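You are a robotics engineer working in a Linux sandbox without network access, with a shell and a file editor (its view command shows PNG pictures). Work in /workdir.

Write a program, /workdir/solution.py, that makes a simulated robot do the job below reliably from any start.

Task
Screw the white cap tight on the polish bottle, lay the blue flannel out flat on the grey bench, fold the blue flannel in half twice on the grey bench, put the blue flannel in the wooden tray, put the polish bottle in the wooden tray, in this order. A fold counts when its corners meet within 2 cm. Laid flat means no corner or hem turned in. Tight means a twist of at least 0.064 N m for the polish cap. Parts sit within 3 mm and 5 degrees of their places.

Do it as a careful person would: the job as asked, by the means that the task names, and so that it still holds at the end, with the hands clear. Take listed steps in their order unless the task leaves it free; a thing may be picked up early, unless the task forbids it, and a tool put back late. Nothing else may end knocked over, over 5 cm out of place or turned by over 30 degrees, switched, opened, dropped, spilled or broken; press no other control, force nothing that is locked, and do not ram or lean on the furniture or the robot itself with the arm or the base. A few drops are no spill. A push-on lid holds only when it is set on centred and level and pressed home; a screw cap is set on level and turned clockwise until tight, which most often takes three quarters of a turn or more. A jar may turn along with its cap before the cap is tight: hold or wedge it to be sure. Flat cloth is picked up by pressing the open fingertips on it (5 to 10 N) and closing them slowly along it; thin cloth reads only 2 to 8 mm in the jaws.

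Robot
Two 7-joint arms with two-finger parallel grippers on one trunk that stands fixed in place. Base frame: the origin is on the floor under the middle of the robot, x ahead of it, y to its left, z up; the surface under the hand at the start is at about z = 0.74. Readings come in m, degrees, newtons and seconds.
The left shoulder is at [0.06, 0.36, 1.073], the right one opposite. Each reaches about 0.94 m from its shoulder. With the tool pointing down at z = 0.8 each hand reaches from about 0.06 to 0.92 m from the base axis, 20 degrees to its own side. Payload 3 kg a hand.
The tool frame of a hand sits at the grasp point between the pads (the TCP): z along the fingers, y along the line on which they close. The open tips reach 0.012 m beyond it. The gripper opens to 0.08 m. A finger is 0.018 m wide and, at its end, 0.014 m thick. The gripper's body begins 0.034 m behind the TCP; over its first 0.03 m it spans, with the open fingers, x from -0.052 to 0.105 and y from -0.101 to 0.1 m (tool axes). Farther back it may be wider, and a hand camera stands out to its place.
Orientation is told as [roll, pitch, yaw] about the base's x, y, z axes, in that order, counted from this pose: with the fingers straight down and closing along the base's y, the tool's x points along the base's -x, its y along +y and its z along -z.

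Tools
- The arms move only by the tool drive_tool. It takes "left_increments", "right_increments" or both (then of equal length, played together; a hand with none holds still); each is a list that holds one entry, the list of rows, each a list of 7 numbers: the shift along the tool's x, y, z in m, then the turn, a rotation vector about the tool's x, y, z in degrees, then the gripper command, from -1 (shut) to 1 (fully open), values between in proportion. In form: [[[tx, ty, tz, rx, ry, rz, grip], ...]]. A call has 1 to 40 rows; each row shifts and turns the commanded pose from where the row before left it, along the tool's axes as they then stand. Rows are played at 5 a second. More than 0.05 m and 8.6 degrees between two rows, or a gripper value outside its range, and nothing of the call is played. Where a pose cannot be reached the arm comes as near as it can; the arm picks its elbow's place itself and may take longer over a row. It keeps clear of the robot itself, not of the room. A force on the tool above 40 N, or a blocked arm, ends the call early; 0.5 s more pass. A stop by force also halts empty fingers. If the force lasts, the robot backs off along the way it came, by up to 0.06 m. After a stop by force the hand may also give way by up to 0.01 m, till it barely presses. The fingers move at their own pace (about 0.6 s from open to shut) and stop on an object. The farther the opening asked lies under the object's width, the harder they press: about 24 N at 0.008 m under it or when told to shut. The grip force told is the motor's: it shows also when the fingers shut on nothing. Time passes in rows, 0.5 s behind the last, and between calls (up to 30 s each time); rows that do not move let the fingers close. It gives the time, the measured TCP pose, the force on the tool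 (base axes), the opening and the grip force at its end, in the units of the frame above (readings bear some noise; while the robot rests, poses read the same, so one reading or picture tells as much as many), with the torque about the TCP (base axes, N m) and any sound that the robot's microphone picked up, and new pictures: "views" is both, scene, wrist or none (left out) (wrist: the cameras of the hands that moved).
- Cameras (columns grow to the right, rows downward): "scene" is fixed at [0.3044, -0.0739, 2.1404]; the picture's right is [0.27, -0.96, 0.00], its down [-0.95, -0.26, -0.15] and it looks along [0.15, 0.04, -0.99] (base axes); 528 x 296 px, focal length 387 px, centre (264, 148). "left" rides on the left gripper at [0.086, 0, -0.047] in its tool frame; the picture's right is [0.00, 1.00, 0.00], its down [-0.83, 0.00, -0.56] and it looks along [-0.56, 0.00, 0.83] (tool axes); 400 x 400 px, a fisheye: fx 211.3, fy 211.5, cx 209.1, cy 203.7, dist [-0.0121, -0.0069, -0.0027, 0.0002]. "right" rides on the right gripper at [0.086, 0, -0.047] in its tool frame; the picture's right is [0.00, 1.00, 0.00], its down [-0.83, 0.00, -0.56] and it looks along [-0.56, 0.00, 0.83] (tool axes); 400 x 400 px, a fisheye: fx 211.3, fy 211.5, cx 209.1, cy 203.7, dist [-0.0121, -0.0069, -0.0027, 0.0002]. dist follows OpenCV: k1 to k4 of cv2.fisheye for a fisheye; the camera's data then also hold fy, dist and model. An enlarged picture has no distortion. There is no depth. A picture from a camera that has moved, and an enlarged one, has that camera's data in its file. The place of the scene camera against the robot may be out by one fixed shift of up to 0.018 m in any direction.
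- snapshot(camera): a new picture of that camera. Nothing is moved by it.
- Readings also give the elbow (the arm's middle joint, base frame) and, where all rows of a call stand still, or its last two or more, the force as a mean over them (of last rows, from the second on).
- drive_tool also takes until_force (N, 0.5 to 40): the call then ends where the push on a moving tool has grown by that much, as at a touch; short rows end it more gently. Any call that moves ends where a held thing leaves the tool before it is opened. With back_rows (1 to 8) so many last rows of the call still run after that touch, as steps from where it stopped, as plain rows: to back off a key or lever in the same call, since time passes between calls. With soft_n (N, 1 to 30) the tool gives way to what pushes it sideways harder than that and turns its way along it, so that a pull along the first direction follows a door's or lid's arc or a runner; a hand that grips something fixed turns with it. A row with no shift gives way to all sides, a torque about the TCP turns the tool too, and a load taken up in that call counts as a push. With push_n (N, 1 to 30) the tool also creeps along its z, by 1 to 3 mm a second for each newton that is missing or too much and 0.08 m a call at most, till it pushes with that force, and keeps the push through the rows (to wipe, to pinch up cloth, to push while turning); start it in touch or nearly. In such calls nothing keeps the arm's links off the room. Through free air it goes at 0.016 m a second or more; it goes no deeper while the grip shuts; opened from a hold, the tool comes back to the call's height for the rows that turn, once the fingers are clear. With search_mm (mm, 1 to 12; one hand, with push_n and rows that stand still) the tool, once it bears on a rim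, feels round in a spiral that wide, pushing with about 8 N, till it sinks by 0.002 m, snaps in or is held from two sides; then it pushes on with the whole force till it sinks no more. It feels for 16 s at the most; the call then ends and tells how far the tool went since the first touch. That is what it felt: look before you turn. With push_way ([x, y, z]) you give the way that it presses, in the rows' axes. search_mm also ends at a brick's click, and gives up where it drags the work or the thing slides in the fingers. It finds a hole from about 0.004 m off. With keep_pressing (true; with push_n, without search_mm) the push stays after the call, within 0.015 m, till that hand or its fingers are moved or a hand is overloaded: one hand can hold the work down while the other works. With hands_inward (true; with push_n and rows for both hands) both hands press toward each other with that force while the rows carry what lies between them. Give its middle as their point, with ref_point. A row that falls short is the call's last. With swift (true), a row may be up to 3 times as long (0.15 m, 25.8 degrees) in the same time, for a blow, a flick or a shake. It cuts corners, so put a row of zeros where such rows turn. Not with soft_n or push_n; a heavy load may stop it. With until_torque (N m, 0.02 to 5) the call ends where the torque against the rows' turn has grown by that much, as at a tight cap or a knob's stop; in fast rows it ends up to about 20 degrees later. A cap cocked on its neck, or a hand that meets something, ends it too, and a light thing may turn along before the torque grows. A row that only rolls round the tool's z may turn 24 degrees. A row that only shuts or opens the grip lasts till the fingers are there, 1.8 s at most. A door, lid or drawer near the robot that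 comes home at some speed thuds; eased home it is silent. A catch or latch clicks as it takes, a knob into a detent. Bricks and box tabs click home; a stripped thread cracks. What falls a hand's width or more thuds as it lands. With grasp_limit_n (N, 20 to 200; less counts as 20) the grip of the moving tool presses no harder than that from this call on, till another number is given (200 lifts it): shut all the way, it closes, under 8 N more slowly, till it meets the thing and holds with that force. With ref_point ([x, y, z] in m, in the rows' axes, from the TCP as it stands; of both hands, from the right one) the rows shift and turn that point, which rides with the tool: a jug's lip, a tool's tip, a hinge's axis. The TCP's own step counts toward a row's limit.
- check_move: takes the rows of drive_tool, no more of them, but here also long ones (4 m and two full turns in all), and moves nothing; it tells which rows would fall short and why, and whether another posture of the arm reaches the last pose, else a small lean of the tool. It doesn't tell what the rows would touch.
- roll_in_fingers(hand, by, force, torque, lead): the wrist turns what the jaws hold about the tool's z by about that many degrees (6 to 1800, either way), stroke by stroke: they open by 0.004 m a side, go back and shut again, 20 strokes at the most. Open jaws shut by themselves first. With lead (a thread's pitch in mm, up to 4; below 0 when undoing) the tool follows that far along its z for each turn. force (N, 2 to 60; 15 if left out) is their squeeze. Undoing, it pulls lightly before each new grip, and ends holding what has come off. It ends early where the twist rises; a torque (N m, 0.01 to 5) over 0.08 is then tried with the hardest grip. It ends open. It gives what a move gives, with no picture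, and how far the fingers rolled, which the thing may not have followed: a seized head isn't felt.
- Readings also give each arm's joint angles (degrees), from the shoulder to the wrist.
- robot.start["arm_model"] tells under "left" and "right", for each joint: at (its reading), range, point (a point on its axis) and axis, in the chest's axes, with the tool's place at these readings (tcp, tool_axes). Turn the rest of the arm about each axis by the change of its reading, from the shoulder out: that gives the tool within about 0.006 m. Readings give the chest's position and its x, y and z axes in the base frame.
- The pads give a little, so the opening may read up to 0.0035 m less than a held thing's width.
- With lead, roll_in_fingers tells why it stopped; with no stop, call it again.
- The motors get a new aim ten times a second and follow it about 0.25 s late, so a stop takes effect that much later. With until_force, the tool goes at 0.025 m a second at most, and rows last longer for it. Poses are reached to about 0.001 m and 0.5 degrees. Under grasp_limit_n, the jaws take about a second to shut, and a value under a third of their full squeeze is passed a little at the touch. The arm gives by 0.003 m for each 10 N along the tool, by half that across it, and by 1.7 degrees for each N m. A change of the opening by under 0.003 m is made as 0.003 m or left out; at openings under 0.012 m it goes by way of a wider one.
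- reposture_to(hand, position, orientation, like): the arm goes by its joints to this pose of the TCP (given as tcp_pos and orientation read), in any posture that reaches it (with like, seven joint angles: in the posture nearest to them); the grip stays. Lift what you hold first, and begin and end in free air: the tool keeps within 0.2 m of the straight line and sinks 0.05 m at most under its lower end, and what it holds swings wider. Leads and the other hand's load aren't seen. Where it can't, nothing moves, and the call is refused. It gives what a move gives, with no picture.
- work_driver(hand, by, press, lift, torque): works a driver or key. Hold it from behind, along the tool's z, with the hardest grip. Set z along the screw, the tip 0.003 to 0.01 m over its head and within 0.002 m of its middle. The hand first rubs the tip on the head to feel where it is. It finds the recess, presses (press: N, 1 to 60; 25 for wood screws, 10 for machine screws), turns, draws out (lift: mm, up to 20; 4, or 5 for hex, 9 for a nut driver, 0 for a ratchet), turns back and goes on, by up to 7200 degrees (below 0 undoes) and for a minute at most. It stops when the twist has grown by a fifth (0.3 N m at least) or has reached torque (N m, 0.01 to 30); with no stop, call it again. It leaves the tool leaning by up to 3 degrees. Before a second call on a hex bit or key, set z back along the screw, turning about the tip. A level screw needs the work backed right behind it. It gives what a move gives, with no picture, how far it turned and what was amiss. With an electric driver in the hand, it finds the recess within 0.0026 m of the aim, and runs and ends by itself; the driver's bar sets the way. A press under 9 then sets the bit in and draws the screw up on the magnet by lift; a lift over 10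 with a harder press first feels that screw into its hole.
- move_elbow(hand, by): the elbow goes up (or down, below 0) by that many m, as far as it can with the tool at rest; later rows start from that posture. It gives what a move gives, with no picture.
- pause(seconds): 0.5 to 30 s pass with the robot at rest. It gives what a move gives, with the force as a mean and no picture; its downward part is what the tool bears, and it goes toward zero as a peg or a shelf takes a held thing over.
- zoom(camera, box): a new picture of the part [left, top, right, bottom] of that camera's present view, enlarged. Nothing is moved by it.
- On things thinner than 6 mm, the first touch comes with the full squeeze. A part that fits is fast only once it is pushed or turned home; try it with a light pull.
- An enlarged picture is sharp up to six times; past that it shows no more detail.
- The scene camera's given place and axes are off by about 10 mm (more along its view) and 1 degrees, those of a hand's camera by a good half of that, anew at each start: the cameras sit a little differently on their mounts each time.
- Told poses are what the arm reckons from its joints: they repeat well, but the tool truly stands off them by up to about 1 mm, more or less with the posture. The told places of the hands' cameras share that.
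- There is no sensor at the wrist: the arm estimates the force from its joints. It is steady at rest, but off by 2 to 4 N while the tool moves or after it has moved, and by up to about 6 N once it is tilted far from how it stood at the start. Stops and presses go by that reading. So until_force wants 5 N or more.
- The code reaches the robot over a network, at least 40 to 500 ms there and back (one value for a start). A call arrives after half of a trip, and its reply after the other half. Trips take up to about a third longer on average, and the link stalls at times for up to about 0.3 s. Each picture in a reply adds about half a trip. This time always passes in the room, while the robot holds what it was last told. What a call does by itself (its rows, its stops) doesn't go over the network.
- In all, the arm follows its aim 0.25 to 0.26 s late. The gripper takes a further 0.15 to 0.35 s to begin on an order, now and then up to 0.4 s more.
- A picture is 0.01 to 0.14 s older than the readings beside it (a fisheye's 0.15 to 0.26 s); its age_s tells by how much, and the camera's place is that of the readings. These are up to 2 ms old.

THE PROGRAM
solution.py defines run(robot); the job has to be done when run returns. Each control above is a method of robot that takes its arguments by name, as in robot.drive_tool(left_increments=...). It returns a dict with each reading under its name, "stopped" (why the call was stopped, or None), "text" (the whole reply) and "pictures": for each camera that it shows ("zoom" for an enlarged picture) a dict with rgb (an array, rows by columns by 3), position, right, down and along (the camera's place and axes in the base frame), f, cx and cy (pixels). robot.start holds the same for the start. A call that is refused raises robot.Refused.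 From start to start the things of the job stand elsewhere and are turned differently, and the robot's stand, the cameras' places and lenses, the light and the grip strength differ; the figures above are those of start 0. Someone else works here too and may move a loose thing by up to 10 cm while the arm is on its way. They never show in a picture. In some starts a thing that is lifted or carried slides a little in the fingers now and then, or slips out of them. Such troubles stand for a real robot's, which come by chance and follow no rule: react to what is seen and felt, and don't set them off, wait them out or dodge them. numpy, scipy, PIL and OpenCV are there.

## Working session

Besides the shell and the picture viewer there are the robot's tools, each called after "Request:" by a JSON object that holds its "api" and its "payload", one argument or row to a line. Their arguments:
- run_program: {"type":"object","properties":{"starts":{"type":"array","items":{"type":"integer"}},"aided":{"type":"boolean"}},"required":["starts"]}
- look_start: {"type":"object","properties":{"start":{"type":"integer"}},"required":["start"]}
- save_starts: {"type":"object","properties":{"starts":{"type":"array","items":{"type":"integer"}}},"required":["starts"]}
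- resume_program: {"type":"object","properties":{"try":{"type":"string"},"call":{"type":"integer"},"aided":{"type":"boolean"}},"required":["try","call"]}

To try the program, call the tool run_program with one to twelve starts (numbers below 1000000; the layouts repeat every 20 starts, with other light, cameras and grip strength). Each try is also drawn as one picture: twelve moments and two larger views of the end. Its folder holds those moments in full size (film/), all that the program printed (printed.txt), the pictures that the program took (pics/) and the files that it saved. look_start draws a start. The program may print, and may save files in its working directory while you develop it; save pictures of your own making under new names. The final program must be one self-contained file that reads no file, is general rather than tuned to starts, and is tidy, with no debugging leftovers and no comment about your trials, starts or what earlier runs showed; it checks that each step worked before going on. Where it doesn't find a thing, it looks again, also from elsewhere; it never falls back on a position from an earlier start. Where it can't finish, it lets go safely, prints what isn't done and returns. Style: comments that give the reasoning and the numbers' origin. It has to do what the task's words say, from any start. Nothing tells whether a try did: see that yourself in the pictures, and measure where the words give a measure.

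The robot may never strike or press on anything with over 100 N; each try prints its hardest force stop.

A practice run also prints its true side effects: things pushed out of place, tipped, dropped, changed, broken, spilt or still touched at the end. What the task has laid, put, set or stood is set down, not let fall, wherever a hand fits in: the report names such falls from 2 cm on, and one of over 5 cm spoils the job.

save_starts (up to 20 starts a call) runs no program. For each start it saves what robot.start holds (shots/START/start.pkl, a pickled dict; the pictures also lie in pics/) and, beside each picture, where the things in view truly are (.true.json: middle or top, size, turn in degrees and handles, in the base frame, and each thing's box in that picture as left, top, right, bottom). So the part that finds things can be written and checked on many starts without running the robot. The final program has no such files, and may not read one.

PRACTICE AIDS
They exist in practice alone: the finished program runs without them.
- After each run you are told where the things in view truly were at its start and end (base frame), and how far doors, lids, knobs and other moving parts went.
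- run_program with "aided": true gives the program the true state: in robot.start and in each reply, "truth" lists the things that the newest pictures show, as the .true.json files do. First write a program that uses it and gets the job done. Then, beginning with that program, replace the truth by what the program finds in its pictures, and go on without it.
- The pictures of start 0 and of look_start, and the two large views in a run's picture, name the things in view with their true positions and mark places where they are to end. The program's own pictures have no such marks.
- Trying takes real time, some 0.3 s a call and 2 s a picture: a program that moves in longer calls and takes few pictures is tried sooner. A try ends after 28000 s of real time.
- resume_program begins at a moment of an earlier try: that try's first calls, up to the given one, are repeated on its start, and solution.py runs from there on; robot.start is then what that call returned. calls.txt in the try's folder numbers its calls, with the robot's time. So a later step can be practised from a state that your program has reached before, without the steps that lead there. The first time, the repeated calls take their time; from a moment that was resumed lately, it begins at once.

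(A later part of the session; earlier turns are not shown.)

```bash
cd /workdir; sed -n 195,335p src/d_cloth.py
```

```text
        here = arms.pose[RIGHT]
        xy, radius = here[:2], max(np.linalg.norm(here[:2] - a.tip), 0.24)
        # the right hand swings round corner a till its arm leaves room for the left one
        for shift in (0, 0.04, 0.04, 0.05, 0.06, 0.06, 0.06, 0.06, 0.06):
            aside = unit(unit(xy - a.tip) + [0, -1.5])
            xy = xy + shift * aside
            xy = a.tip + unit(xy - a.tip) * min(np.linalg.norm(xy - a.tip), radius + 0.02)
            arms.must({RIGHT: [pose(xy, 0.80, within_wrist(RIGHT, xy, here[3], 40), -30 * aside)]}, step=0.025)
            path = self.way_over(LEFT, a, twists[0], askew - 135)
            if arms.can({LEFT: path + [moved(path[-1], 0.03 * a.way + 0.015 * aside, z=0.76)]}):
                break
        twists = {RIGHT: twist, LEFT: self.take(LEFT, a, twists, askew - 135)}
        if twists[LEFT] is None:
            arms.park(LEFT)
            arms.must({RIGHT: [moved(here, z=0.79)]}, step=0.025)
            self.unpinch(RIGHT, twist)
            raise Failed("a corner of the flannel cannot be pinched")
        return twists

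    def hang_and_lay(self, twists):
        """Hangs the flannel out taut before the bench, and draws it on over the front edge, which
        combs it flat."""
        arms, site = self.arms, self.site
        # Up and round until the hands stand side by side, leaning apart so that the arms keep clear.
        start = dict(arms.pose)
        middle, gap = (start[LEFT] + start[RIGHT])[:2] / 2, (start[LEFT] - start[RIGHT])[:2]
        yaw = {h: -135 * SIDE[h] + twists[h] for h in HANDS}
        hang = np.array([max(site.front - 0.02, 0.25), site.left - SHORT / 2])
        paths = {h: [] for h in HANDS}
        for share, z, lean in [(0, 0.82, 15), (0.15, 0.95, 22), (0.55, 1.08, 22), (1, 1.13, 10)]:
            across = heading(bearing(gap) + min(1, 1.6 * share) * wrap(90 - bearing(gap)))
            apart = np.linalg.norm(gap) + share * max(0, 0.23 - np.linalg.norm(gap))
            for h in HANDS:
                paths[h].append(pose(middle + share * (hang - middle) + SIDE[h] * across * apart / 2, z,
                                     start[h][3] + share * (yaw[h] - start[h][3]),
                                     -SIDE[h] * unit(across + [0, 1.5]) * (lean if share or h == LEFT else 28)))
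        arms.must(paths, step=0.035)
        arms.go({RIGHT: [moved(arms.pose[RIGHT], (0, arms.pose[LEFT][1] - 0.37 - arms.pose[RIGHT][1]))]},
                step=0.004, until_force=6)
        self.check_held()
        apart = arms.pose[LEFT][1] - arms.pose[RIGHT][1] - 0.004
        depth = LONG if apart < 0.295 else SHORT
        print('apart', apart, arms.width)  # DEV
        y = {LEFT: site.left - 0.035, RIGHT: site.left - 0.035 - apart}
        end = site.front + 0.02 + depth - 0.035
        while reaching(LEFT, pose((end + 0.015, y[LEFT]), 0.755, 0), 17) is None:
            end -= 0.005
        x = hang[0]
        way = [(x, BENCH + depth - 0.03), (x, BENCH + depth - 0.14), (x + 0.08, BENCH + depth - 0.21),
               (end - 0.04, 0.788), (end, 0.777)]
        # close to the trunk the fingers point back, or the elbows would have to fold too far
        paths = {h: [pose((x, y[h]), z, yaw[h], (-np.clip((0.35 - x) * 220, 0, 22), 0)) for x, z in way]
                 for h in HANDS}
        lean = reaching(LEFT, pose((end + 0.015, y[LEFT]), 0.755, 0), 17)[4:]
        paths[LEFT][-2:] = [moved(q, lean=lean) for q in paths[LEFT][-2:]]
        arms.must(paths, step=0.03)
        self.middle, self.radius = np.array([end - depth / 2 + 0.03, (y[LEFT] + y[RIGHT]) / 2]), 0.27
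        self.laid_by = [arms.pose[h][:2] for h in HANDS]
        for hand in HANDS:
            self.unpinch(hand, twists[hand])

    def rub(self, hand, start, end):
        """Drags the top ply from one place to another under the shut fingertips."""
        arms = self.arms
        yaw = bearing(outward(hand, start))
        leans = [reaching(hand, pose(xy, BENCH + TIPS, yaw), 25) for xy in (start, end)]
        if any(lean is None for lean in leans):
            raise Failed("a corner of the flannel is out of reach")
        q = pose(start, 0.768, yaw, max((r[4:] for r in leans), key=np.linalg.norm))
        arms.must({hand: [(moved(arms.pose[hand], z=max(arms.pose[hand][2], CLEAR)), 0.0), moved(q, z=CLEAR)]})
        self.press(hand, q)
        arms.go({hand: [None, moved(arms.pose[hand], end - start)]}, step=0.005, push_n=5)
        arms.must({hand: [moved(arms.pose[hand], z=HOVER)]}, look=True)

    def draw_out(self, sheet):
        """Pulls out a wrinkle by the corner that lies farthest short of its place."""
        sides = np.roll(sheet.corners, -1, 0) - sheet.corners
        missing = np.maximum([SHORT, LONG, SHORT, LONG] - np.linalg.norm(sides, axis=1), 0)
        stretched = sides * (missing / np.linalg.norm(sides, axis=1))[:, None]
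        out = np.array([unit(corner - sheet.middle) for corner in sheet.corners])
        pulls = np.roll(stretched, 1, 0) - stretched + sheet.gaps[:, None] * out
        k = np.argmax(np.linalg.norm(pulls, axis=1) * [0.5, 0.5, 1, 1])
        start = sheet.corners[k] - (0.016 + sheet.gaps[k]) * out[k]
        self.rub(RIGHT, start, start + 1.2 * pulls[k])

    def draw_on(self, outline, by):
        """Slides the flannel farther onto the bench under the fingertips, at its far hem."""
        arms = self.arms
        far = outline[outline[:, 0] > outline[:, 0].max() - 0.04]
        y = far[:, 1].mean()
        q = pose((outline[np.abs(outline[:, 1] - y) < 0.005, 0].max() - 0.022, y), 0.768, 0)
        end = reaching(RIGHT, moved(q, (by, 0), z=BENCH + TIPS), way=np.array([1.0, 0]))
        if end is None:
            raise Failed("the flannel's far hem is out of reach")
        arms.must({RIGHT: [(moved(q, z=CLEAR, lean=end[4:]), 0.08 * (np.ptp(far[:, 1]) > 0.15))]}, turn=8.4)
        self.press(RIGHT, moved(q, lean=end[4:]))
        arms.go({RIGHT: [None, moved(arms.pose[RIGHT], (by, 0))]}, step=0.008, push_n=7)
        arms.must({RIGHT: [moved(arms.pose[RIGHT], z=HOVER)]})
        self.laid_by = [xy + [by, 0] for xy in self.laid_by]

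    def spread(self, tries=18):
        """Lays the flannel flat with its long sides pointing away. Returns it as a Sheet."""
        front = self.site.front
        mended, tried, brought, drawn = 0, [], None, False
        for _ in range(tries):
            outline = self.look()
            cloth('look')  # DEV
            sheet = Sheet(outline)
            print('# sheet', _r([sheet.length, sheet.width, sheet.dent]), _r(sheet.gaps), _r(sheet.points, 0), _r(sheet.corners))  # DEV
            # a corner that has only slid inward keeps its point; one that is turned in is cut off straight
            tucked = np.any((sheet.gaps > 0.011) & (sheet.points > 148)) or sheet.gaps.max() > 0.03
            slack = np.array([LONG - sheet.length, SHORT - sheet.width])
            whole = not tucked and -0.012 < slack.min() and slack.max() < 0.035 and sheet.dent < 0.015
            overhangs = self.laid_by and not drawn and outline[:, 0].min() < front + 0.012
            short_of = front + 0.015 + LONG - sheet.corners[2:, 0].min() if abs(slack[1]) < 0.02 else 0.06
            try:
                if overhangs and short_of > 0.008:
                    drawn = True
                    self.draw_on(outline, min(short_of + 0.005, 0.22))
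                elif whole and slack.max() < 0.01 and sheet.dent < 0.01 and sheet.gaps.max() < (0.018 if mended else 0.014):
                    return sheet
                elif whole and mended < 2:
                    mended += 1
                    self.draw_out(sheet)
                else:
                    a, b = self.choose_pair(outline, tried, brought)
                    keep('pair', a.tip, b.tip)  # DEV
                    handy = in_reach(LEFT, pose(a.tip + (INSET + SPAN / 2) * a.way, 0.752, 0))
                    tried += [a.tip, b.tip]
                    if handy and (brought or a.tip[1] > b.tip[1] - 0.1):
                        mended, brought, drawn = 0, None, False
                        self.hang_and_lay(self.take_pair(a, b))
                        tried = []
                    else:
                        brought = self.bring_near(a, b), b.tip
                        tried = tried[:-2]
            except Failed as trouble:
                print('# trouble', trouble)  # DEV
                brought = None
                self.let_go()
        raise Failed("the flannel is not laid flat")
```

```bash
cd /workdir; cat src/a_motion.py src/c_eyes.py src/f_job.py
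```

```text
from contextlib import suppress

import cv2
import numpy as np
from scipy.ndimage import gaussian_filter1d
from scipy.optimize import least_squares
from scipy.spatial.transform import Rotation

LEFT, RIGHT = HANDS = ("left", "right")
SIDE = {LEFT: 1, RIGHT: -1}
OTHER = {LEFT: RIGHT, RIGHT: LEFT}
SHOULDER = {h: np.array([0.06, 0.36 * SIDE[h], 1.073]) for h in HANDS}
BENCH = 0.74            # height of the bench top
TIPS = 0.012            # the fingertips reach this far beyond the TCP
CLEAR = 0.88            # TCP height at which the tips pass over all loose things
PARK = {LEFT: (0.36, 0.62), RIGHT: (0.38, -0.68)}       # where a hand is out of the other's way


class Failed(Exception):
    """A step could not be done; the text says which."""


class Blocked(Failed):
    """A move ended early."""


# ---------------------------------------------------------------- geometry

def unit(v):
    return np.asarray(v, float) / np.linalg.norm(v)


def bearing(v):
    return float(np.degrees(np.arctan2(v[1], v[0])))


def heading(angle):
    return np.array([np.cos(np.radians(angle)), np.sin(np.radians(angle))])


def leftward(v):
    return np.array([-v[1], v[0]])


def wrap(angle):
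    return (angle + 180) % 360 - 180


def unwrapped(angle, near):
    return near + wrap(angle - near)


def pose(xy, z, yaw, lean=(0, 0)):
    """A hand's pose: TCP, yaw (not wrapped, so it tells the way the wrist is wound) and
    lean (level direction in which the fingers point, times their angle from straight down)."""
    return np.array([xy[0], xy[1], z, yaw, lean[0], lean[1]], float)


def moved(q, by=(0, 0), up=0.0, z=None, yaw=None, lean=None):
    return pose(q[:2] + by, q[2] + up if z is None else z,
                q[3] if yaw is None else yaw, q[4:] if lean is None else lean)


def tool_axes(q):
    turn = (Rotation.from_rotvec([q[5], -q[4], 0], degrees=True)
            * Rotation.from_euler("z", q[3], degrees=True))
    return turn.as_matrix() @ np.diag([-1.0, 1.0, -1.0])


def outward(hand, xy):
    return unit(np.asarray(xy)[:2] - SHOULDER[hand][:2])


def within_wrist(hand, xy, yaw, margin=12):
    """The nearest yaw that the last joint allows. It turns from -209 to 119 degrees, counted
    from the arm's direction."""
    middle = bearing(outward(hand, xy)) - 45 * SIDE[hand]
    return min(max(yaw, middle - 164 + margin), middle + 164 - margin)


def yaw_fits(hand, xy, yaw, margin=12):
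    return within_wrist(hand, xy, yaw, margin) == yaw


def stretch(hand, q):
    """From the shoulder to the wrist's middle, which by the arm model lies 0.21 m behind
    the TCP and 0.088 m beside the tool's axis."""
    axis = tool_axes(q)[:, 2]
    arm = q[:3] - 0.21 * axis - SHOULDER[hand]
    along = arm @ axis
    return np.hypot(along, np.linalg.norm(arm - along * axis) - 0.088)


def in_reach(hand, q, spare=0.008):
    """The elbow's range lets the wrist be 0.213 to 0.719 m from the shoulder."""
    return 0.213 + 2 * spare <= stretch(hand, q) <= 0.719 - spare


def reaching(hand, q, most=45, way=None):
    """The pose, leaned just so far that the arm reaches it; None if `most` degrees won't do."""
    if way is None:
        way = outward(hand, q) * (1 if stretch(hand, q) > 0.4 else -1)
    for angle in range(most + 1):
        leaned = moved(q, lean=q[4:] + angle * way)
        if in_reach(hand, leaned):
            return leaned
    return None


def kept_over(q, height):
    """The pose, raised so far that the gripper's body and camera stay above this height."""
    corners = np.array([[x, y, z] for x, side, z in ((-0.052, 0.03, -0.034), (-0.032, 0.1, -0.034),
                                                     (0.032, 0.1, -0.034), (0.11, 0.02, -0.04))
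                        for y in (-side, side)])
    return moved(q, z=max(q[2], height - (corners @ tool_axes(q)[2]).min()))


def handier(*places):
    """The hand with the most reach to spare at these places on the bench."""
    return max(HANDS, key=lambda h: min(0.253 - abs(stretch(h, pose(xy, 0.8, 0)) - 0.466) for xy in places))


# ---------------------------------------------------------------- motion

class Arms:
    """Drives the hands through way points: a pose, (pose, opening) or (None, opening).
    A pose that is too far or too near for the arm is leaned into its reach."""

    def __init__(self, robot):
        self.robot = robot
        self.pose, self.width, self.joints = {}, {}, {}
        self.note(robot.start)
        self.opening = {h: 0.0 if robot.start[h + "_grasp_force"] > 3 else min(0.08, self.width[h])
                        for h in HANDS}

    def note(self, reply):
        self.reply = reply
        for hand in HANDS:
            if hand + "_tcp_pos" not in reply:
                continue
            tcp = np.array(reply[hand + "_tcp_pos"])
            turn = Rotation.from_euler("xyz", reply[hand + "_orientation"], degrees=True)
            fingers = turn.apply([0, 0, -1.0])
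            level = max(np.hypot(*fingers[:2]), 1e-9)
            lean = fingers[:2] / level * np.degrees(np.arctan2(level, -fingers[2]))
            upright = Rotation.from_rotvec([lean[1], -lean[0], 0], degrees=True).inv() * turn
            self.joints[hand] = reply[hand + "_joint angles"]
            wound = bearing(outward(hand, tcp)) + SIDE[hand] * self.joints[hand][6]
            yaw = unwrapped(upright.as_rotvec(degrees=True)[2], wound)
            self.pose[hand] = pose(tcp, tcp[2], yaw, lean)
            self.width[hand] = reply[hand + "_width"]
        return reply

    def rows(self, paths, step, turn):
        here = {h: self.pose[h] for h in paths}
        opening = dict(self.opening)
        rows = {h: [] for h in paths}
        for k in range(max(map(len, paths.values()))):
            way = {}
            for hand, path in paths.items():
                point = path[min(k, len(path) - 1)]
                goal, width = point if isinstance(point, tuple) else (point, None)
                leaned = None if goal is None else reaching(hand, goal)
                way[hand] = np.zeros(6) if goal is None else (goal if leaned is None else leaned) - here[hand]
                opening[hand] = opening[hand] if width is None else width
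            count = int(np.ceil(max(1, *(max(np.linalg.norm(w[:3]) / step, np.linalg.norm(w[3:]) / turn)
                                         for w in way.values()))))
            for hand in paths:
                for _ in range(count):
                    axes = tool_axes(here[hand])
                    here[hand] = here[hand] + way[hand] / count
                    spin = Rotation.from_matrix(axes.T @ tool_axes(here[hand])).as_rotvec(degrees=True)
                    shift = axes.T @ way[hand][:3] / count
                    rows[hand].append([float(v) for v in (*shift, *spin, opening[hand] / 0.04 - 1)])
        return rows

    def can(self, paths):
        """Whether the arms reach the whole way without meeting each other or the trunk."""
        rows = self.rows(paths, 0.1, 20)
        reply = self.robot.check_move(**{h + "_increments": [r[:40]] for h, r in rows.items()})
        return "short" not in reply["text"]

    def go(self, paths, step=0.045, turn=7.5, look=False, **options):
        """True if the way was gone to its end."""
        rows = self.rows(paths, step, turn)
        if look:
            # still rows let the arm settle, as the picture is up to 0.26 s older than the readings
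            rows = {h: r + [[0.0] * 6 + r[-1][6:]] * 3 for h, r in rows.items()}
        count = len(next(iter(rows.values())))
        for first in range(0, count, 40):
            part = {h + "_increments": [r[first:first + 40]] for h, r in rows.items()}
            if look and first + 40 >= count:
                part["views"] = "wrist"
            try:
                reply = self.note(self.robot.drive_tool(**part, **options))
            except self.robot.Refused as refusal:
                raise Blocked(f"a move was refused: {refusal}")
            for hand in paths:
                self.opening[hand] = (rows[hand][first:first + 40][-1][6] + 1) * 0.04
            if reply["stopped"] or "out of reach" in reply["text"]:
                return False
        return True

    def must(self, paths, **options):
        if not self.go(paths, **options):
            raise Blocked(self.reply["stopped"] or "a pose was out of reach")

    def unwind(self, hand):
        """The arm can wind joint 1 up against joint 3 till it loses reach; this takes that back."""
        here, joints = self.pose[hand], self.joints[hand]
        if abs(joints[2]) > 55:
            turn = Rotation.from_matrix(tool_axes(here) @ np.diag([-1.0, 1.0, -1.0]))
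            like = [-SIDE[hand] * bearing(outward(hand, here)), 0, 0, joints[3], 0, 70, joints[6]]
            with suppress(self.robot.Refused):
                self.note(self.robot.reposture_to(hand=hand, position=here[:3].tolist(), like=like,
                                                  orientation=turn.as_euler("xyz", degrees=True).tolist()))

    def part(self):
        """Arms that have come too close to each other may only move apart."""
        away = unit((self.pose[LEFT] - self.pose[RIGHT])[:2])
        for way in (away, np.array([0, 1.0])):
            self.go({h: [moved(self.pose[h], 0.025 * SIDE[h] * way, up=0.01)] for h in HANDS}, step=0.012)

    def park(self, hand):
        for _ in range(4):
            here = self.pose[hand]
            if np.linalg.norm(here[:2] - PARK[hand]) < 0.02:
                return
            yaw = here[3] if yaw_fits(hand, PARK[hand], here[3], 25) else 0
            up = moved(here, (0, 0.02 * SIDE[hand]), z=max(here[2], CLEAR + 0.05))
            if self.go({hand: [up, pose(PARK[hand], 1.0, yaw)]}, turn=8.4):
                self.unwind(hand)
                return
            self.part()
        raise Blocked("an arm cannot get out of the way")

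# ---------------------------------------------------------------- looking

SURVEY = 1.115          # TCP height from which a hand's camera takes in the whole flannel
HOVER = 0.86            # TCP height for a last look at a corner; the heap is up to 0.08 high


class Eyes:
    def __init__(self, arms):
        self.arms = arms
        self.error = {h: np.zeros(6) for h in HANDS}
        self.pads, self.white = dict.fromkeys(HANDS), {}

    def corrected(self, hand, picture):
        return remounted(dict(picture, tool=tool_axes(self.arms.pose[hand])), self.error[hand])

    def picture(self, hand):
        """The picture that came with the last move, or a new one."""
        reply = self.arms.reply
        if hand not in reply.get("pictures", {}):
            reply = self.arms.robot.snapshot(camera=hand)
        return self.corrected(hand, reply["pictures"][hand])

    def enlarged(self, hand, picture, middle, radius, z=BENCH):
        ring = [[*(np.asarray(middle)[:2] + radius * heading(a)), z] for a in range(0, 360, 30)]
        pixels = project(picture, ring)
        size = int(np.clip(np.ptp(pixels, axis=0).max(), 66, 300))
        left, top = np.clip((pixels.min(0) + pixels.max(0) - size) / 2, 0, 400 - size).astype(int).tolist()
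        reply = self.arms.robot.zoom(camera=hand, box=[left, top, left + size, top + size])
        return self.corrected(hand, reply["pictures"]["zoom"])

    def calibrate(self):
        """Finds each camera's true place and the bench's colour in it. Returns the last pictures."""
        taken = {h: [] for h in HANDS}
        # low enough for the pads to stand against the bench, and turned so that the background changes
        for x, y, z, yaw in [(0.44, 0.27, 0.97, 0), (0.40, 0.20, 0.95, -10), (0.42, 0.22, 0.95, 25),
                             (0.60, 0.30, 0.96, 35), (0.56, 0.20, 0.97, 5), (0.44, 0.20, 1.10, 0),
                             (0.62, 0.22, 0.95, 20), (0.38, 0.30, 0.95, 45), (0.44, 0.20, 1.10, 0)]:
            self.arms.must({h: [(pose((x, SIDE[h] * y - 0.05), z, -SIDE[h] * yaw), 0.08)] for h in HANDS},
                           look=True)
            for hand in HANDS:
                taken[hand].append(self.picture(hand))
                pads = z > 1 and not self.pads[hand] and find_pads(taken[hand], self.arms.pose[hand][:3])
                if pads:
                    error, _, misfit = fit_mount(pads)
                    if misfit < 11:
                        self.pads[hand], self.error[hand] = pads, error
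            if all(self.pads.values()):
                break
        pictures = {h: self.picture(h) for h in HANDS}
        for hand in HANDS:
            plan = Plan([pictures[hand]], (0.65, -0.15), (0.2, 0.35), grain=0.003)
            tint = plan.tint(0)[plan.seen]
            white = np.median(tint, 0)
            for width in (0.25, 0.15, 0.08):
                white = np.median(tint[np.abs(tint - white).max(1) < width], 0)
            self.white[hand] = white
        return pictures

    def survey(self, hand, middle, radius, yaw=None, aside=0.0, height=SURVEY):
        """Takes the hand's camera over a place. Returns its picture."""
        arms = self.arms
        arms.park(OTHER[hand])
        yaw = arms.pose[hand][3] if yaw is None else yaw
        while not yaw_fits(hand, middle, yaw, 30):
            yaw -= np.sign(yaw - bearing(outward(hand, middle))) * 10
        # the camera rides 0.086 m behind the TCP and sees 20 degrees behind itself
        behind = max(min(0.06, radius), radius - 0.35 * (height - BENCH))
        goal = pose(middle + heading(yaw) * (0.086 - behind) + heading(yaw + 90) * aside, height, yaw)
        goal[0] = max(goal[0], 0.32)        # clear of the trunk
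        while not in_reach(hand, goal):
            goal = moved(goal, 0.01 * outward(hand, goal) * (-1 if stretch(hand, goal) > 0.4 else 1))
        for _ in range(3):
            there = arms.go({hand: [moved(arms.pose[hand], z=max(CLEAR, arms.pose[hand][2])), goal]}, turn=8.4, look=True)
            if arms.pose[hand][2] > CLEAR + 0.04:
                arms.unwind(hand)
            if there:
                return self.picture(hand)
        raise Blocked("the camera cannot be taken there")


class Site:
    """The bench's `front` edge and the tray. The flannel is worked on to the right of y = `left`."""

    def __init__(self, eyes):
        self.eyes = eyes
        self.pictures = eyes.calibrate()
        self.front = np.mean([front_edge(self.pictures[h], eyes.white[h]) for h in HANDS])
        trays = [find_tray(self.pictures[h], eyes.white[h]) for h in HANDS]
        self.tray = next(filter(None, trays), Tray((self.front + 0.3, 0), 0))
        self.look_at_tray()

    def look_at_tray(self):
        for shift in ((0, 0), (-0.05, 0.15), (-0.05, -0.15), (0, 0.3)):
            middle = self.tray.middle + shift
            hand = handier(middle)
            tray = find_tray(self.eyes.survey(hand, middle, 0.2, 0), self.eyes.white[hand])
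            if tray:
                self.tray, self.left = tray, tray.right - 0.02
                return
        raise Failed("the tray is not to be seen")


# ---------------------------------------------------------------- the job

def run(robot):
    arms = Arms(robot)
    eyes = Eyes(arms)
    undone = ["screw the cap on", "lay the flannel flat", "fold the flannel twice",
              "put the flannel in the tray", "put the bottle in the tray"]
    try:
        site = Site(eyes)
        print('cal', {h: _r(1000 * e, 1) for h, e in eyes.error.items()}, eyes.white, 'site', site.front, site.left, _r(site.tray.middle), bearing(site.tray.along))  # DEV
        flannel = Flannel(arms, eyes, site)
        bottle = Bottle(arms, eyes, site, flannel)
        bottle.close()
        undone.pop(0)
        bottle.stand_aside()
        sheet = flannel.spread_and_fold()
        del undone[:2]
        outline = flannel.into_tray(sheet)
        undone.pop(0)
        bottle.into_tray(outline)
        undone.pop(0)
    except Failed as trouble:
        print("FAILED", trouble)
    for hand in HANDS:
        arms.go({hand: [(moved(arms.pose[hand], z=max(arms.pose[hand][2], 0.95)), 0.08)]})
    if undone:
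        print("Not done:", "; ".join(undone))
```

```bash
cd /workdir; cat src/b_vision.py
```

```text
# ---------------------------------------------------------------- cameras

def project(picture, points):
    ray = np.asarray(points, float) - picture["position"]
    x, y, z = ray @ picture["right"], ray @ picture["down"], ray @ picture["along"]
    if picture.get("model") == "fisheye":
        radius = np.hypot(x, y) + 1e-12
        angle = np.arctan2(radius, z)
        scale = angle * np.polyval([*picture["dist"][::-1], 1], angle ** 2) / radius
    else:
        scale = 1 / np.maximum(z, 1e-6)
    return np.stack([picture["cx"] + picture["f"] * x * scale,
                     picture["cy"] + picture.get("fy", picture["f"]) * y * scale], -1)


def remounted(picture, error):
    """The picture with its camera shifted and turned by the mount's error, given in tool axes."""
    axes, change = picture["tool"], error - picture.get("error", 0)
    turn = Rotation.from_rotvec(axes @ change[3:]).as_matrix()
    return dict(picture, error=error, position=picture["position"] + axes @ change[:3],
                **{name: turn @ picture[name] for name in ("right", "down", "along")})


def find_pads(pictures, tcp):
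    """The last picture, a point on each open pad, and the pixels at which these show.

    The pads are the only thing that is dark in pictures from different places. The point is where
    a pad's end meets its innermost bulge, at (0.0065, +-0.0368, 0.011) in the tool frame."""
    axes = pictures[-1]["tool"]
    grey = np.max([p["rgb"].mean(2) / np.median(p["rgb"][100:300, 100:300]) for p in pictures], 0)
    grey = cv2.GaussianBlur(grey, (0, 0), 0.7)
    seen = []
    for side in (-1, 1):
        corner = project(pictures[-1], tcp + axes @ [0, side * 0.043, 0.003]).astype(int) - 45
        patch = cv2.resize(grey[corner[1]:corner[1] + 90, corner[0]:corner[0] + 90], None,
                           fx=4, fy=4, interpolation=cv2.INTER_CUBIC)
        dark = patch < 0.52 * np.percentile(patch, 4) + 0.48 * np.median(patch)
        dark = cv2.morphologyEx(dark.astype("u1"), cv2.MORPH_OPEN, disc(25))
        _, labels, stats, middles = cv2.connectedComponentsWithStats(dark)
        weight = stats[1:, cv2.CC_STAT_AREA] / (1 + ((middles[1:] - 180) ** 2).sum(1) / 100 ** 2)
        if len(weight) == 0:
            return None
        rows, columns = np.nonzero(labels == 1 + np.argmax(weight))
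        if not 8000 < len(rows) < 30000:        # a pad covers about 28 x 42 px, here 4 times enlarged
            return None
        end = np.percentile(rows, 2)
        bulge = np.percentile(columns[rows < end + 104], 50 - 48 * side)
        seen.append(corner + (np.array([bulge, end]) + 0.5) / 4 - 0.5)
    marks = tcp + np.array([[0.0065, -0.0368, 0.011], [0.0065, 0.0368, 0.011]]) @ axes.T
    return pictures[-1], marks, np.array(seen)


def fit_mount(pads, views=()):
    """The mount's error that best explains where the pads show and, in `views`, the same points
    on the bench as (picture, places). Returns it with the points' true places and the misfit."""
    spread = np.repeat([0.005, 0.009], 3)       # of the mounts: half the scene camera's, in m and radians
    known = [(pads[0], pads[1], pads[2])] if pads else []
    shown = [(picture, project(picture, on_bench(places))) for picture, places in views]

    def misfit(x):
        off = [(project(remounted(p, x[:6]), marks) - seen) / 0.7 for p, marks, seen in known]
        off += [(project(remounted(p, x[:6]), on_bench(x[6:])) - seen) / 0.4 for p, seen in shown]
        return np.concatenate([x[:6] / spread] + [part.ravel() for part in off])

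    fit = least_squares(misfit, np.append(np.zeros(6), views[0][1] if views else []), x_scale=0.005)
    return fit.x[:6], fit.x[6:].reshape(-1, 2), fit.cost


def on_bench(places, z=BENCH + 0.002):
    places = np.reshape(places, (-1, 2))
    return np.c_[places, np.full(len(places), z)]


def disc(size):
    return cv2.getStructuringElement(cv2.MORPH_ELLIPSE, (size, size))


class Plan:
    """A picture redrawn as seen from straight above, true to scale at one height."""

    def __init__(self, pictures, middle, half, z=BENCH + 0.002, grain=0.001, below=0.25):
        self.grain, self.z = grain, z
        self.origin = np.asarray(middle, float)[:2] - half
        size = np.round(2 * np.broadcast_to(half, 2) / grain).astype(int)
        self.xy = self.place(np.stack(np.meshgrid(np.arange(size[0]), np.arange(size[1])), -1))
        points = np.dstack([self.xy, np.full(self.xy.shape[:2], z)])
        self.rgb = np.zeros((size[1], size[0], 3), "f4")
        self.seen = np.zeros((size[1], size[0]), bool)
        for picture in pictures:
            pixel = project(picture, points).astype("f4")
            height, width = picture["rgb"].shape[:2]
            inside = (pixel > 1).all(-1) & (pixel < [width - 2, height - 2]).all(-1)
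            inside &= open_view(picture, points, below)
            rgb = cv2.remap(picture["rgb"], pixel[..., 0], pixel[..., 1], cv2.INTER_CUBIC)
            self.rgb[inside] = rgb[inside]
            self.seen |= inside

    def place(self, pixel):
        return self.origin + (np.asarray(pixel) + 0.5) * self.grain

    def tint(self, white):
        """Logarithms of red and of blue over green, less those of the grey bench."""
        return tints(cv2.GaussianBlur(self.rgb, (0, 0), 0.8)) - white

    def outlines(self, mask):
        """The outlines of a mask's blobs in the base frame, the largest first."""
        found = cv2.findContours(mask.astype("u1"), cv2.RETR_EXTERNAL, cv2.CHAIN_APPROX_NONE)[0]
        return [self.place(c[:, 0]) for c in sorted(found, key=cv2.contourArea, reverse=True)]


def open_view(picture, points, below=0.25):
    """Which points lie within the lens's circle and short of the fingers, whose tips show
    14 degrees (a slope of 0.25) below its axis."""
    ray = points - picture["position"]
    along = ray @ picture["along"]
    return (along > 0.59 * np.linalg.norm(ray, axis=-1)) & (ray @ picture["down"] < below * along)


def tints(rgb):
    level = np.log(np.asarray(rgb, "f4") + 8)
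    return level[..., [0, 2]] - level[..., [1]]


def area(outline):
    return cv2.contourArea(np.asarray(outline, "f4"))


# ---------------------------------------------------------------- the flannel in pictures

def blue_mask(plan, white):
    """The flannel is 0.75 bluer than red, so its edge lies at half that; the sheen on its
    ridges brings it down to 0.2. Teal things are no bluer than they are green."""
    tint = plan.tint(white)
    blueness = (tint[..., 1] - tint[..., 0]) * (plan.seen & (tint[..., 1] > 0.04))
    sheen = cv2.erode((blueness > 0.18).astype("u1"), disc(5))
    return cv2.morphologyEx((blueness > 0.38) | sheen, cv2.MORPH_CLOSE, disc(3))


def flannel_outline(plan, white):
    """The outline of the largest blue patch, a point each millimetre, counter-clockwise."""
    found = plan.outlines(blue_mask(plan, white))
    if not found or area(found[0]) < 0.02 ** 2:
        return None
    line = gaussian_filter1d(found[0], 1.0, axis=0, mode="wrap")
    if cv2.contourArea(line.astype("f4"), True) < 0:
        line = line[::-1]
    line = np.vstack([line, line[:1]])
    length = np.append(0, np.cumsum(np.linalg.norm(np.diff(line, axis=0), axis=1)))
    steps = np.arange(0, length[-1], 0.001)
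    return np.stack([np.interp(steps, length, line[:, k]) for k in (0, 1)], 1)


BLUNT = 3.0      # the flaw from which a bend no longer passes for a corner


class Corner:
    """A corner of an outline: tip, way (unit bisector, inward), angle, index on the outline,
    and flaw: about 1 or less for a cut corner lying flat, more for the rounded bend of a fold."""

    def __init__(self, outline, index):
        hems, bend = [], 0
        for side in (-1, 1):
            hem = outline[(index + side * np.arange(4, 25)) % len(outline)]
            middle = hem.mean(0)
            along, across = np.linalg.svd(hem - middle)[2]
            hems.append((middle, along * np.sign(along @ (middle - outline[index]))))
            bend = max(bend, np.abs((hem - middle) @ across).max())
        (a, along_a), (b, along_b) = hems
        self.tip = a + along_a * np.linalg.lstsq(np.c_[along_a, -along_b], b - a, rcond=None)[0][0]
        self.way = unit(along_a + along_b)
        self.angle = np.degrees(np.arccos(np.clip(along_a @ along_b, -1, 1)))
        self.index = index
        blunt = np.linalg.norm(outline - self.tip, axis=1).min()
        self.flaw = abs(self.angle - 90) / 25 + bend / 0.001 + max(0, blunt - 0.002) / 0.002


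def inner_angles(outline, arm):
    """The angle at each point of an outline, between the points `arm` millimetres to either side."""
    back, ahead = np.roll(outline, arm, 0) - outline, np.roll(outline, -arm, 0) - outline
    cross = ahead[:, 0] * back[:, 1] - ahead[:, 1] * back[:, 0]
    return np.degrees(np.arctan2(cross, (back * ahead).sum(1))) % 360


def corners_of(outline, arm=12, widest=135):
    """Where the outline bends outward by more than 45 degrees within `arm` millimetres."""
    angle = inner_angles(outline, arm)
    sharpest = np.min([np.roll(angle, k) for k in range(-arm, arm + 1)], 0)
    return [Corner(outline, i) for i in np.nonzero((angle < widest) & (angle == sharpest))[0]]


def holds_on(outline, point):
    """The places to pinch: corners, blunt bends, under which a corner is often tucked, and
    the place nearest to a point."""
    found = [c for c in corners_of(outline) if c.flaw < BLUNT]
    nearest = np.linalg.norm(outline - point, axis=1).argmin()
    for bend in corners_of(outline, 40) + [Corner(outline, nearest)]:
        tip = outline[bend.index]
        if all(np.linalg.norm(c.tip - tip) > 0.035 for c in found):
            bend.tip, bend.flaw = tip, BLUNT
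            bend.way = leftward(unit(outline[(bend.index + 25) % len(outline)] - outline[bend.index - 25]))
            found.append(bend)
    return found


class Sheet:
    """Straight lines through the four sides of an outline. Their `corners` come in the order
    near left, near right, far right, far left; `gaps` tells how far the cloth stays off each,
    `points` its angle there, and `dent` how far it strays from the lines elsewhere."""

    def __init__(self, outline):
        box = cv2.boxPoints(cv2.minAreaRect(outline.astype("f4"))).astype(float)
        box = box[np.argsort([(bearing(p - box.mean(0)) - 90) % 360 for p in box])]
        sides = np.roll(box, -1, 0) - box
        depths = np.array([(outline - a) @ leftward(unit(side)) for a, side in zip(box, sides)])
        normals, offsets = [], []
        for k, (a, side) in enumerate(zip(box, sides)):
            hem = outline[(depths.argmin(0) == k) & (np.abs((outline - a) @ side / (side @ side) - 0.5) < 0.38)]
            line = [*unit(side), *a]
            if len(hem) > 20:
                line = cv2.fitLine((1000 * hem).astype("f4"), cv2.DIST_HUBER, 0, 0.01, 0.01).ravel() / [1, 1, 1000, 1000]
            normals.append(leftward(line[:2]))
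            offsets.append(normals[-1] @ line[2:])
        normals, offsets = np.array(normals), np.array(offsets)
        self.place(np.array([np.linalg.lstsq(normals[[k - 1, k]], offsets[[k - 1, k]], rcond=None)[0]
                             for k in range(4)]))
        to_corners = np.linalg.norm(outline[:, None] - self.corners, axis=-1)
        self.gaps = to_corners.min(0)
        self.points = np.array([inner_angles(outline, 7)[near].min() for near in (to_corners < self.gaps + 0.002).T])
        self.dent = np.abs(outline @ normals.T - offsets).min(1)[to_corners.min(1) > 0.05].max(initial=0)
        self.outline = outline

    def place(self, corners):
        self.corners, self.middle = corners, corners.mean(0)
        lengthwise = (corners[2] + corners[3] - corners[0] - corners[1]) / 2
        self.ahead, self.length = unit(lengthwise), np.linalg.norm(lengthwise)
        self.left = leftward(self.ahead)
        self.width = (corners[0] + corners[3] - corners[1] - corners[2]) @ self.left / 2


def edge_along(outline, point, way):
    """Where the outline is met on going from `point` along `way`, over a fingertip's width."""
    ahead, aside = ((outline - point) @ np.c_[way, leftward(way)]).T
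    met = ahead[(np.abs(aside) < 0.008) & (ahead > 0)]
    if len(met) == 0:
        raise Failed("an edge of the flannel is not to be seen")
    return point + way * np.median(met[met < met.min() + 0.015])


# ---------------------------------------------------------------- the hard things in pictures

TRAY = np.array([0.32, 0.235])      # outside; its rim is 0.025 high and 0.005 thick
RIM, FLOOR = BENCH + 0.025, BENCH + 0.005
CAP_RADIUS, CAP_HEIGHT = 0.0125, 0.017
NECK = BENCH + 0.1055               # the white insert in the bottle's mouth, 0.0165 across
CAPPED = BENCH + 0.108              # the top of the cap once it is screwed down
BOTTLE_RADIUS = 0.021


def grey_mask(plan, white):
    """The bare bench: no tint, and neither much darker nor much lighter than most of it."""
    level = cv2.GaussianBlur(plan.rgb.mean(2), (0, 0), 0.8)
    plain = plan.seen & (np.abs(plan.tint(white)).max(2) < 0.07)
    usual = np.percentile(level[plain], 60) if plain.any() else 1
    return plain & (level > 0.55 * usual) & (level < 1.35 * usual)


def front_edge(picture, white):
    """The x of the bench's front edge, where the largest grey patch ends toward the robot.
    About 0.007 m of that patch is the slab's front face."""
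    plan = Plan([picture], (0.42, picture["position"][1]), (0.27, 0.2), z=BENCH, grain=0.002)
    grey = cv2.morphologyEx(grey_mask(plan, white).astype("u1"), cv2.MORPH_OPEN, disc(9))
    _, labels, stats, _ = cv2.connectedComponentsWithStats(grey)
    bench = labels == 1 + np.argmax(stats[1:, cv2.CC_STAT_AREA])
    return 0.007 + plan.origin[0] + plan.grain * np.median(bench.argmax(1)[bench.any(1)])


class Tray:
    """`along` points down its length, away from the robot, and `across` to its left."""

    def __init__(self, middle, yaw):
        self.middle, self.along, self.across = np.array(middle), heading(yaw), heading(yaw + 90)
        self.right = self.at(0, -TRAY[1] / 2)[1] - TRAY[0] / 2 * abs(self.along[1])

    def at(self, along, across):
        return self.middle + along * self.along + across * self.across

    def local(self, points):
        return (np.asarray(points) - self.middle) @ np.c_[self.along, self.across]

    def outside(self, points):
        return (np.abs(self.local(points)) - TRAY / 2).max(-1)


def find_tray(picture, white):
    """Fits the tray's outline to a dark brown patch: red 0.37 over green, where the light
    wood of the next bench has 0.17. The flannel may lie in it."""
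    plan = Plan([picture], (0.7, picture["position"][1]), (0.38, 0.5), z=RIM, grain=0.002)
    tint = plan.tint(white)
    brown = plan.seen & (tint[..., 0] > 0.24) & (tint[..., 1] < -0.1)
    inner = cv2.erode(plan.seen.astype("u1"), disc(7))
    for outline in plan.outlines(cv2.morphologyEx(brown.astype("u1"), cv2.MORPH_CLOSE, disc(3)))[:3]:
        column, row = ((outline - plan.origin) / plan.grain).astype(int).T
        edge = outline[inner[row, column] > 0]
        middle, _, yaw = cv2.minAreaRect(outline.astype("f4"))
        if len(edge) < 150:
            continue
        fit = least_squares(lambda p: Tray(p[:2], p[2]).outside(edge) + 0.001, [*middle, (yaw + 45) % 90 - 45],
                            loss="cauchy", f_scale=0.004, x_scale=[0.01, 0.01, 3])
        tray = Tray(fit.x[:2], fit.x[2])
        on_rim = tray.local(edge[np.abs(fit.fun) < 0.008])
        if len(on_rim) > 0.5 * len(edge) and np.all(np.ptp(on_rim, axis=0) > (0.1, 0.21)):
            return tray
    return None


def white_discs(picture, white, middle, half, z, radius):
    """Middles of white discs of this radius at this height, the clearest first. A third of
    the rim may be faint, since a cap's white wall adjoins its top on the camera's side."""
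    plan = Plan([picture], middle, half, z, 0.0005 if half < 0.08 else 0.001, below=0.42)
    level = cv2.GaussianBlur(np.log(np.maximum(plan.rgb[..., 2], 0) + 8), (0, 0), 0.7)
    ways = heading(np.arange(0, 360, 15)).T

    def ring(image, size):
        return np.array([cv2.warpAffine(image, np.c_[np.eye(2), -way * size / plan.grain], image.shape[::-1])
                         for way in ways])

    score = np.sort(ring(level, radius - 0.003) - ring(level, radius + 0.003), 0)[8]
    plain = (plan.seen & (np.abs(plan.tint(white)).max(2) < 0.12)).astype("f4")
    score *= (ring(plain, radius / 2).mean(0) > 0.8) & (ring(plan.seen.astype("f4"), radius + 0.004).min(0) > 0.9)
    steps = ring(level, radius - 0.001) - ring(level, radius + 0.001)
    near = int(0.007 / plan.grain)
    peaks = np.argwhere((score > 0.1) & (score == cv2.dilate(score, disc(3 * near | 1))))
    found = []
    for row, column in sorted(peaks, key=lambda p: -score[tuple(p)]):
        part = np.s_[row - near:row + near + 1, column - near:column + near + 1]
        free = ways @ unit(plan.xy[row, column] - picture["position"][:2]) > -0.3
        fit = np.tanh(steps[free][(np.s_[:], *part)] / 0.3).mean(0)
        weight = np.maximum(fit - 0.85 * fit.max(), 1e-6)
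        found.append(np.average(plan.xy[part].reshape(-1, 2), 0, weight.ravel()))
    return found


def colours_round(picture, xy, radius, z):
    ring = on_bench(xy + radius * heading(np.arange(0, 360, 15)).T, z)
    pixel = project(picture, ring).astype("f4")[None]
    return cv2.remap(picture["rgb"], pixel[..., 0], pixel[..., 1], cv2.INTER_LINEAR)[0]


def amber(tint):
    """The bottle is 1.0 redder than blue; the tray has 0.6."""
    return (tint[..., 0] - tint[..., 1] > 0.72) & (tint[..., 1] < -0.25)


def find_bottles(picture, white, middle, half, capped, floor=BENCH):
    """The bottle is a white top over an amber shoulder."""
    z, radius = (CAPPED, CAP_RADIUS) if capped else (NECK, 0.0082)
    for xy in white_discs(picture, white, middle, half, z + floor - BENCH, radius):
        if amber(tints(colours_round(picture, xy, 0.017, floor + 0.075)) - white).mean() > 0.5:
            yield xy


class Cap:
    """A spot that may be the cap. Seen from straight above it is `upright` if it is a full disc.
    On its side it is a block, 0.017 m long in the direction `axis`; open end up it is hollow."""

    def __init__(self, outline, plan, lighter, brown):
        box = cv2.boxPoints(cv2.minAreaRect(1000 * outline.astype("f4"))).astype(float) / 1000
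        short, long = sorted(np.diff(box[:3], axis=0), key=np.linalg.norm)
        self.xy, self.sides = box.mean(0), np.linalg.norm([short, long], axis=1)
        away = np.linalg.norm(plan.xy - self.xy, axis=-1)
        middle, rim = np.median(lighter[away < 0.005]), np.percentile(lighter[abs(away - 0.011) < 0.0015], 60)
        hollow = middle < 0.7 * rim
        self.axis = None if hollow or self.sides[0] > max(0.0205, 0.86 * self.sides[1]) else bearing(short)
        self.upright = not hollow and self.axis is None
        # The cap is 1.5 times as light as the bench and lies apart; the bottle's white top has amber by it.
        round_it = plan.seen & (abs(away - 0.025) < 0.007)
        self.likely = ((rim > 1.03 if hollow else middle > 1.4) and brown[away < 0.025].mean() < 0.04
                       and np.sum(abs(lighter[round_it] - 0.9) < 0.3) > 0.7 * round_it.sum())


def find_caps(picture, white, middle, half):
    """Untinted spots of the cap's size: light ones, and dark ones for its inside."""
    plan = Plan([picture], middle, half, BENCH + CAP_HEIGHT)
    if not plan.seen.any():
        return
    blue = np.where(plan.seen, plan.rgb[..., 2], np.median(plan.rgb[plan.seen, 2])).clip(0, 255).astype("u1")
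    lighter = (cv2.GaussianBlur(blue, (0, 0), 0.8) + 8.0) / (cv2.medianBlur(blue, 61) + 8.0)
    tint = plan.tint(white)
    plain = plan.seen & (np.abs(tint).max(2) < 0.15)
    for mask in (lighter > 1.25, lighter < 0.75):
        for outline in plan.outlines(cv2.morphologyEx((plain & mask).astype("u1"), cv2.MORPH_CLOSE, disc(3))):
            if 0.012 ** 2 < area(cv2.convexHull(outline.astype("f4"))) < 0.033 ** 2:
                cap = Cap(outline, plan, lighter, plan.seen & amber(tint))
                if cap.likely and 0.013 < cap.sides[0] and cap.sides[1] < 0.04:
                    yield cap
```

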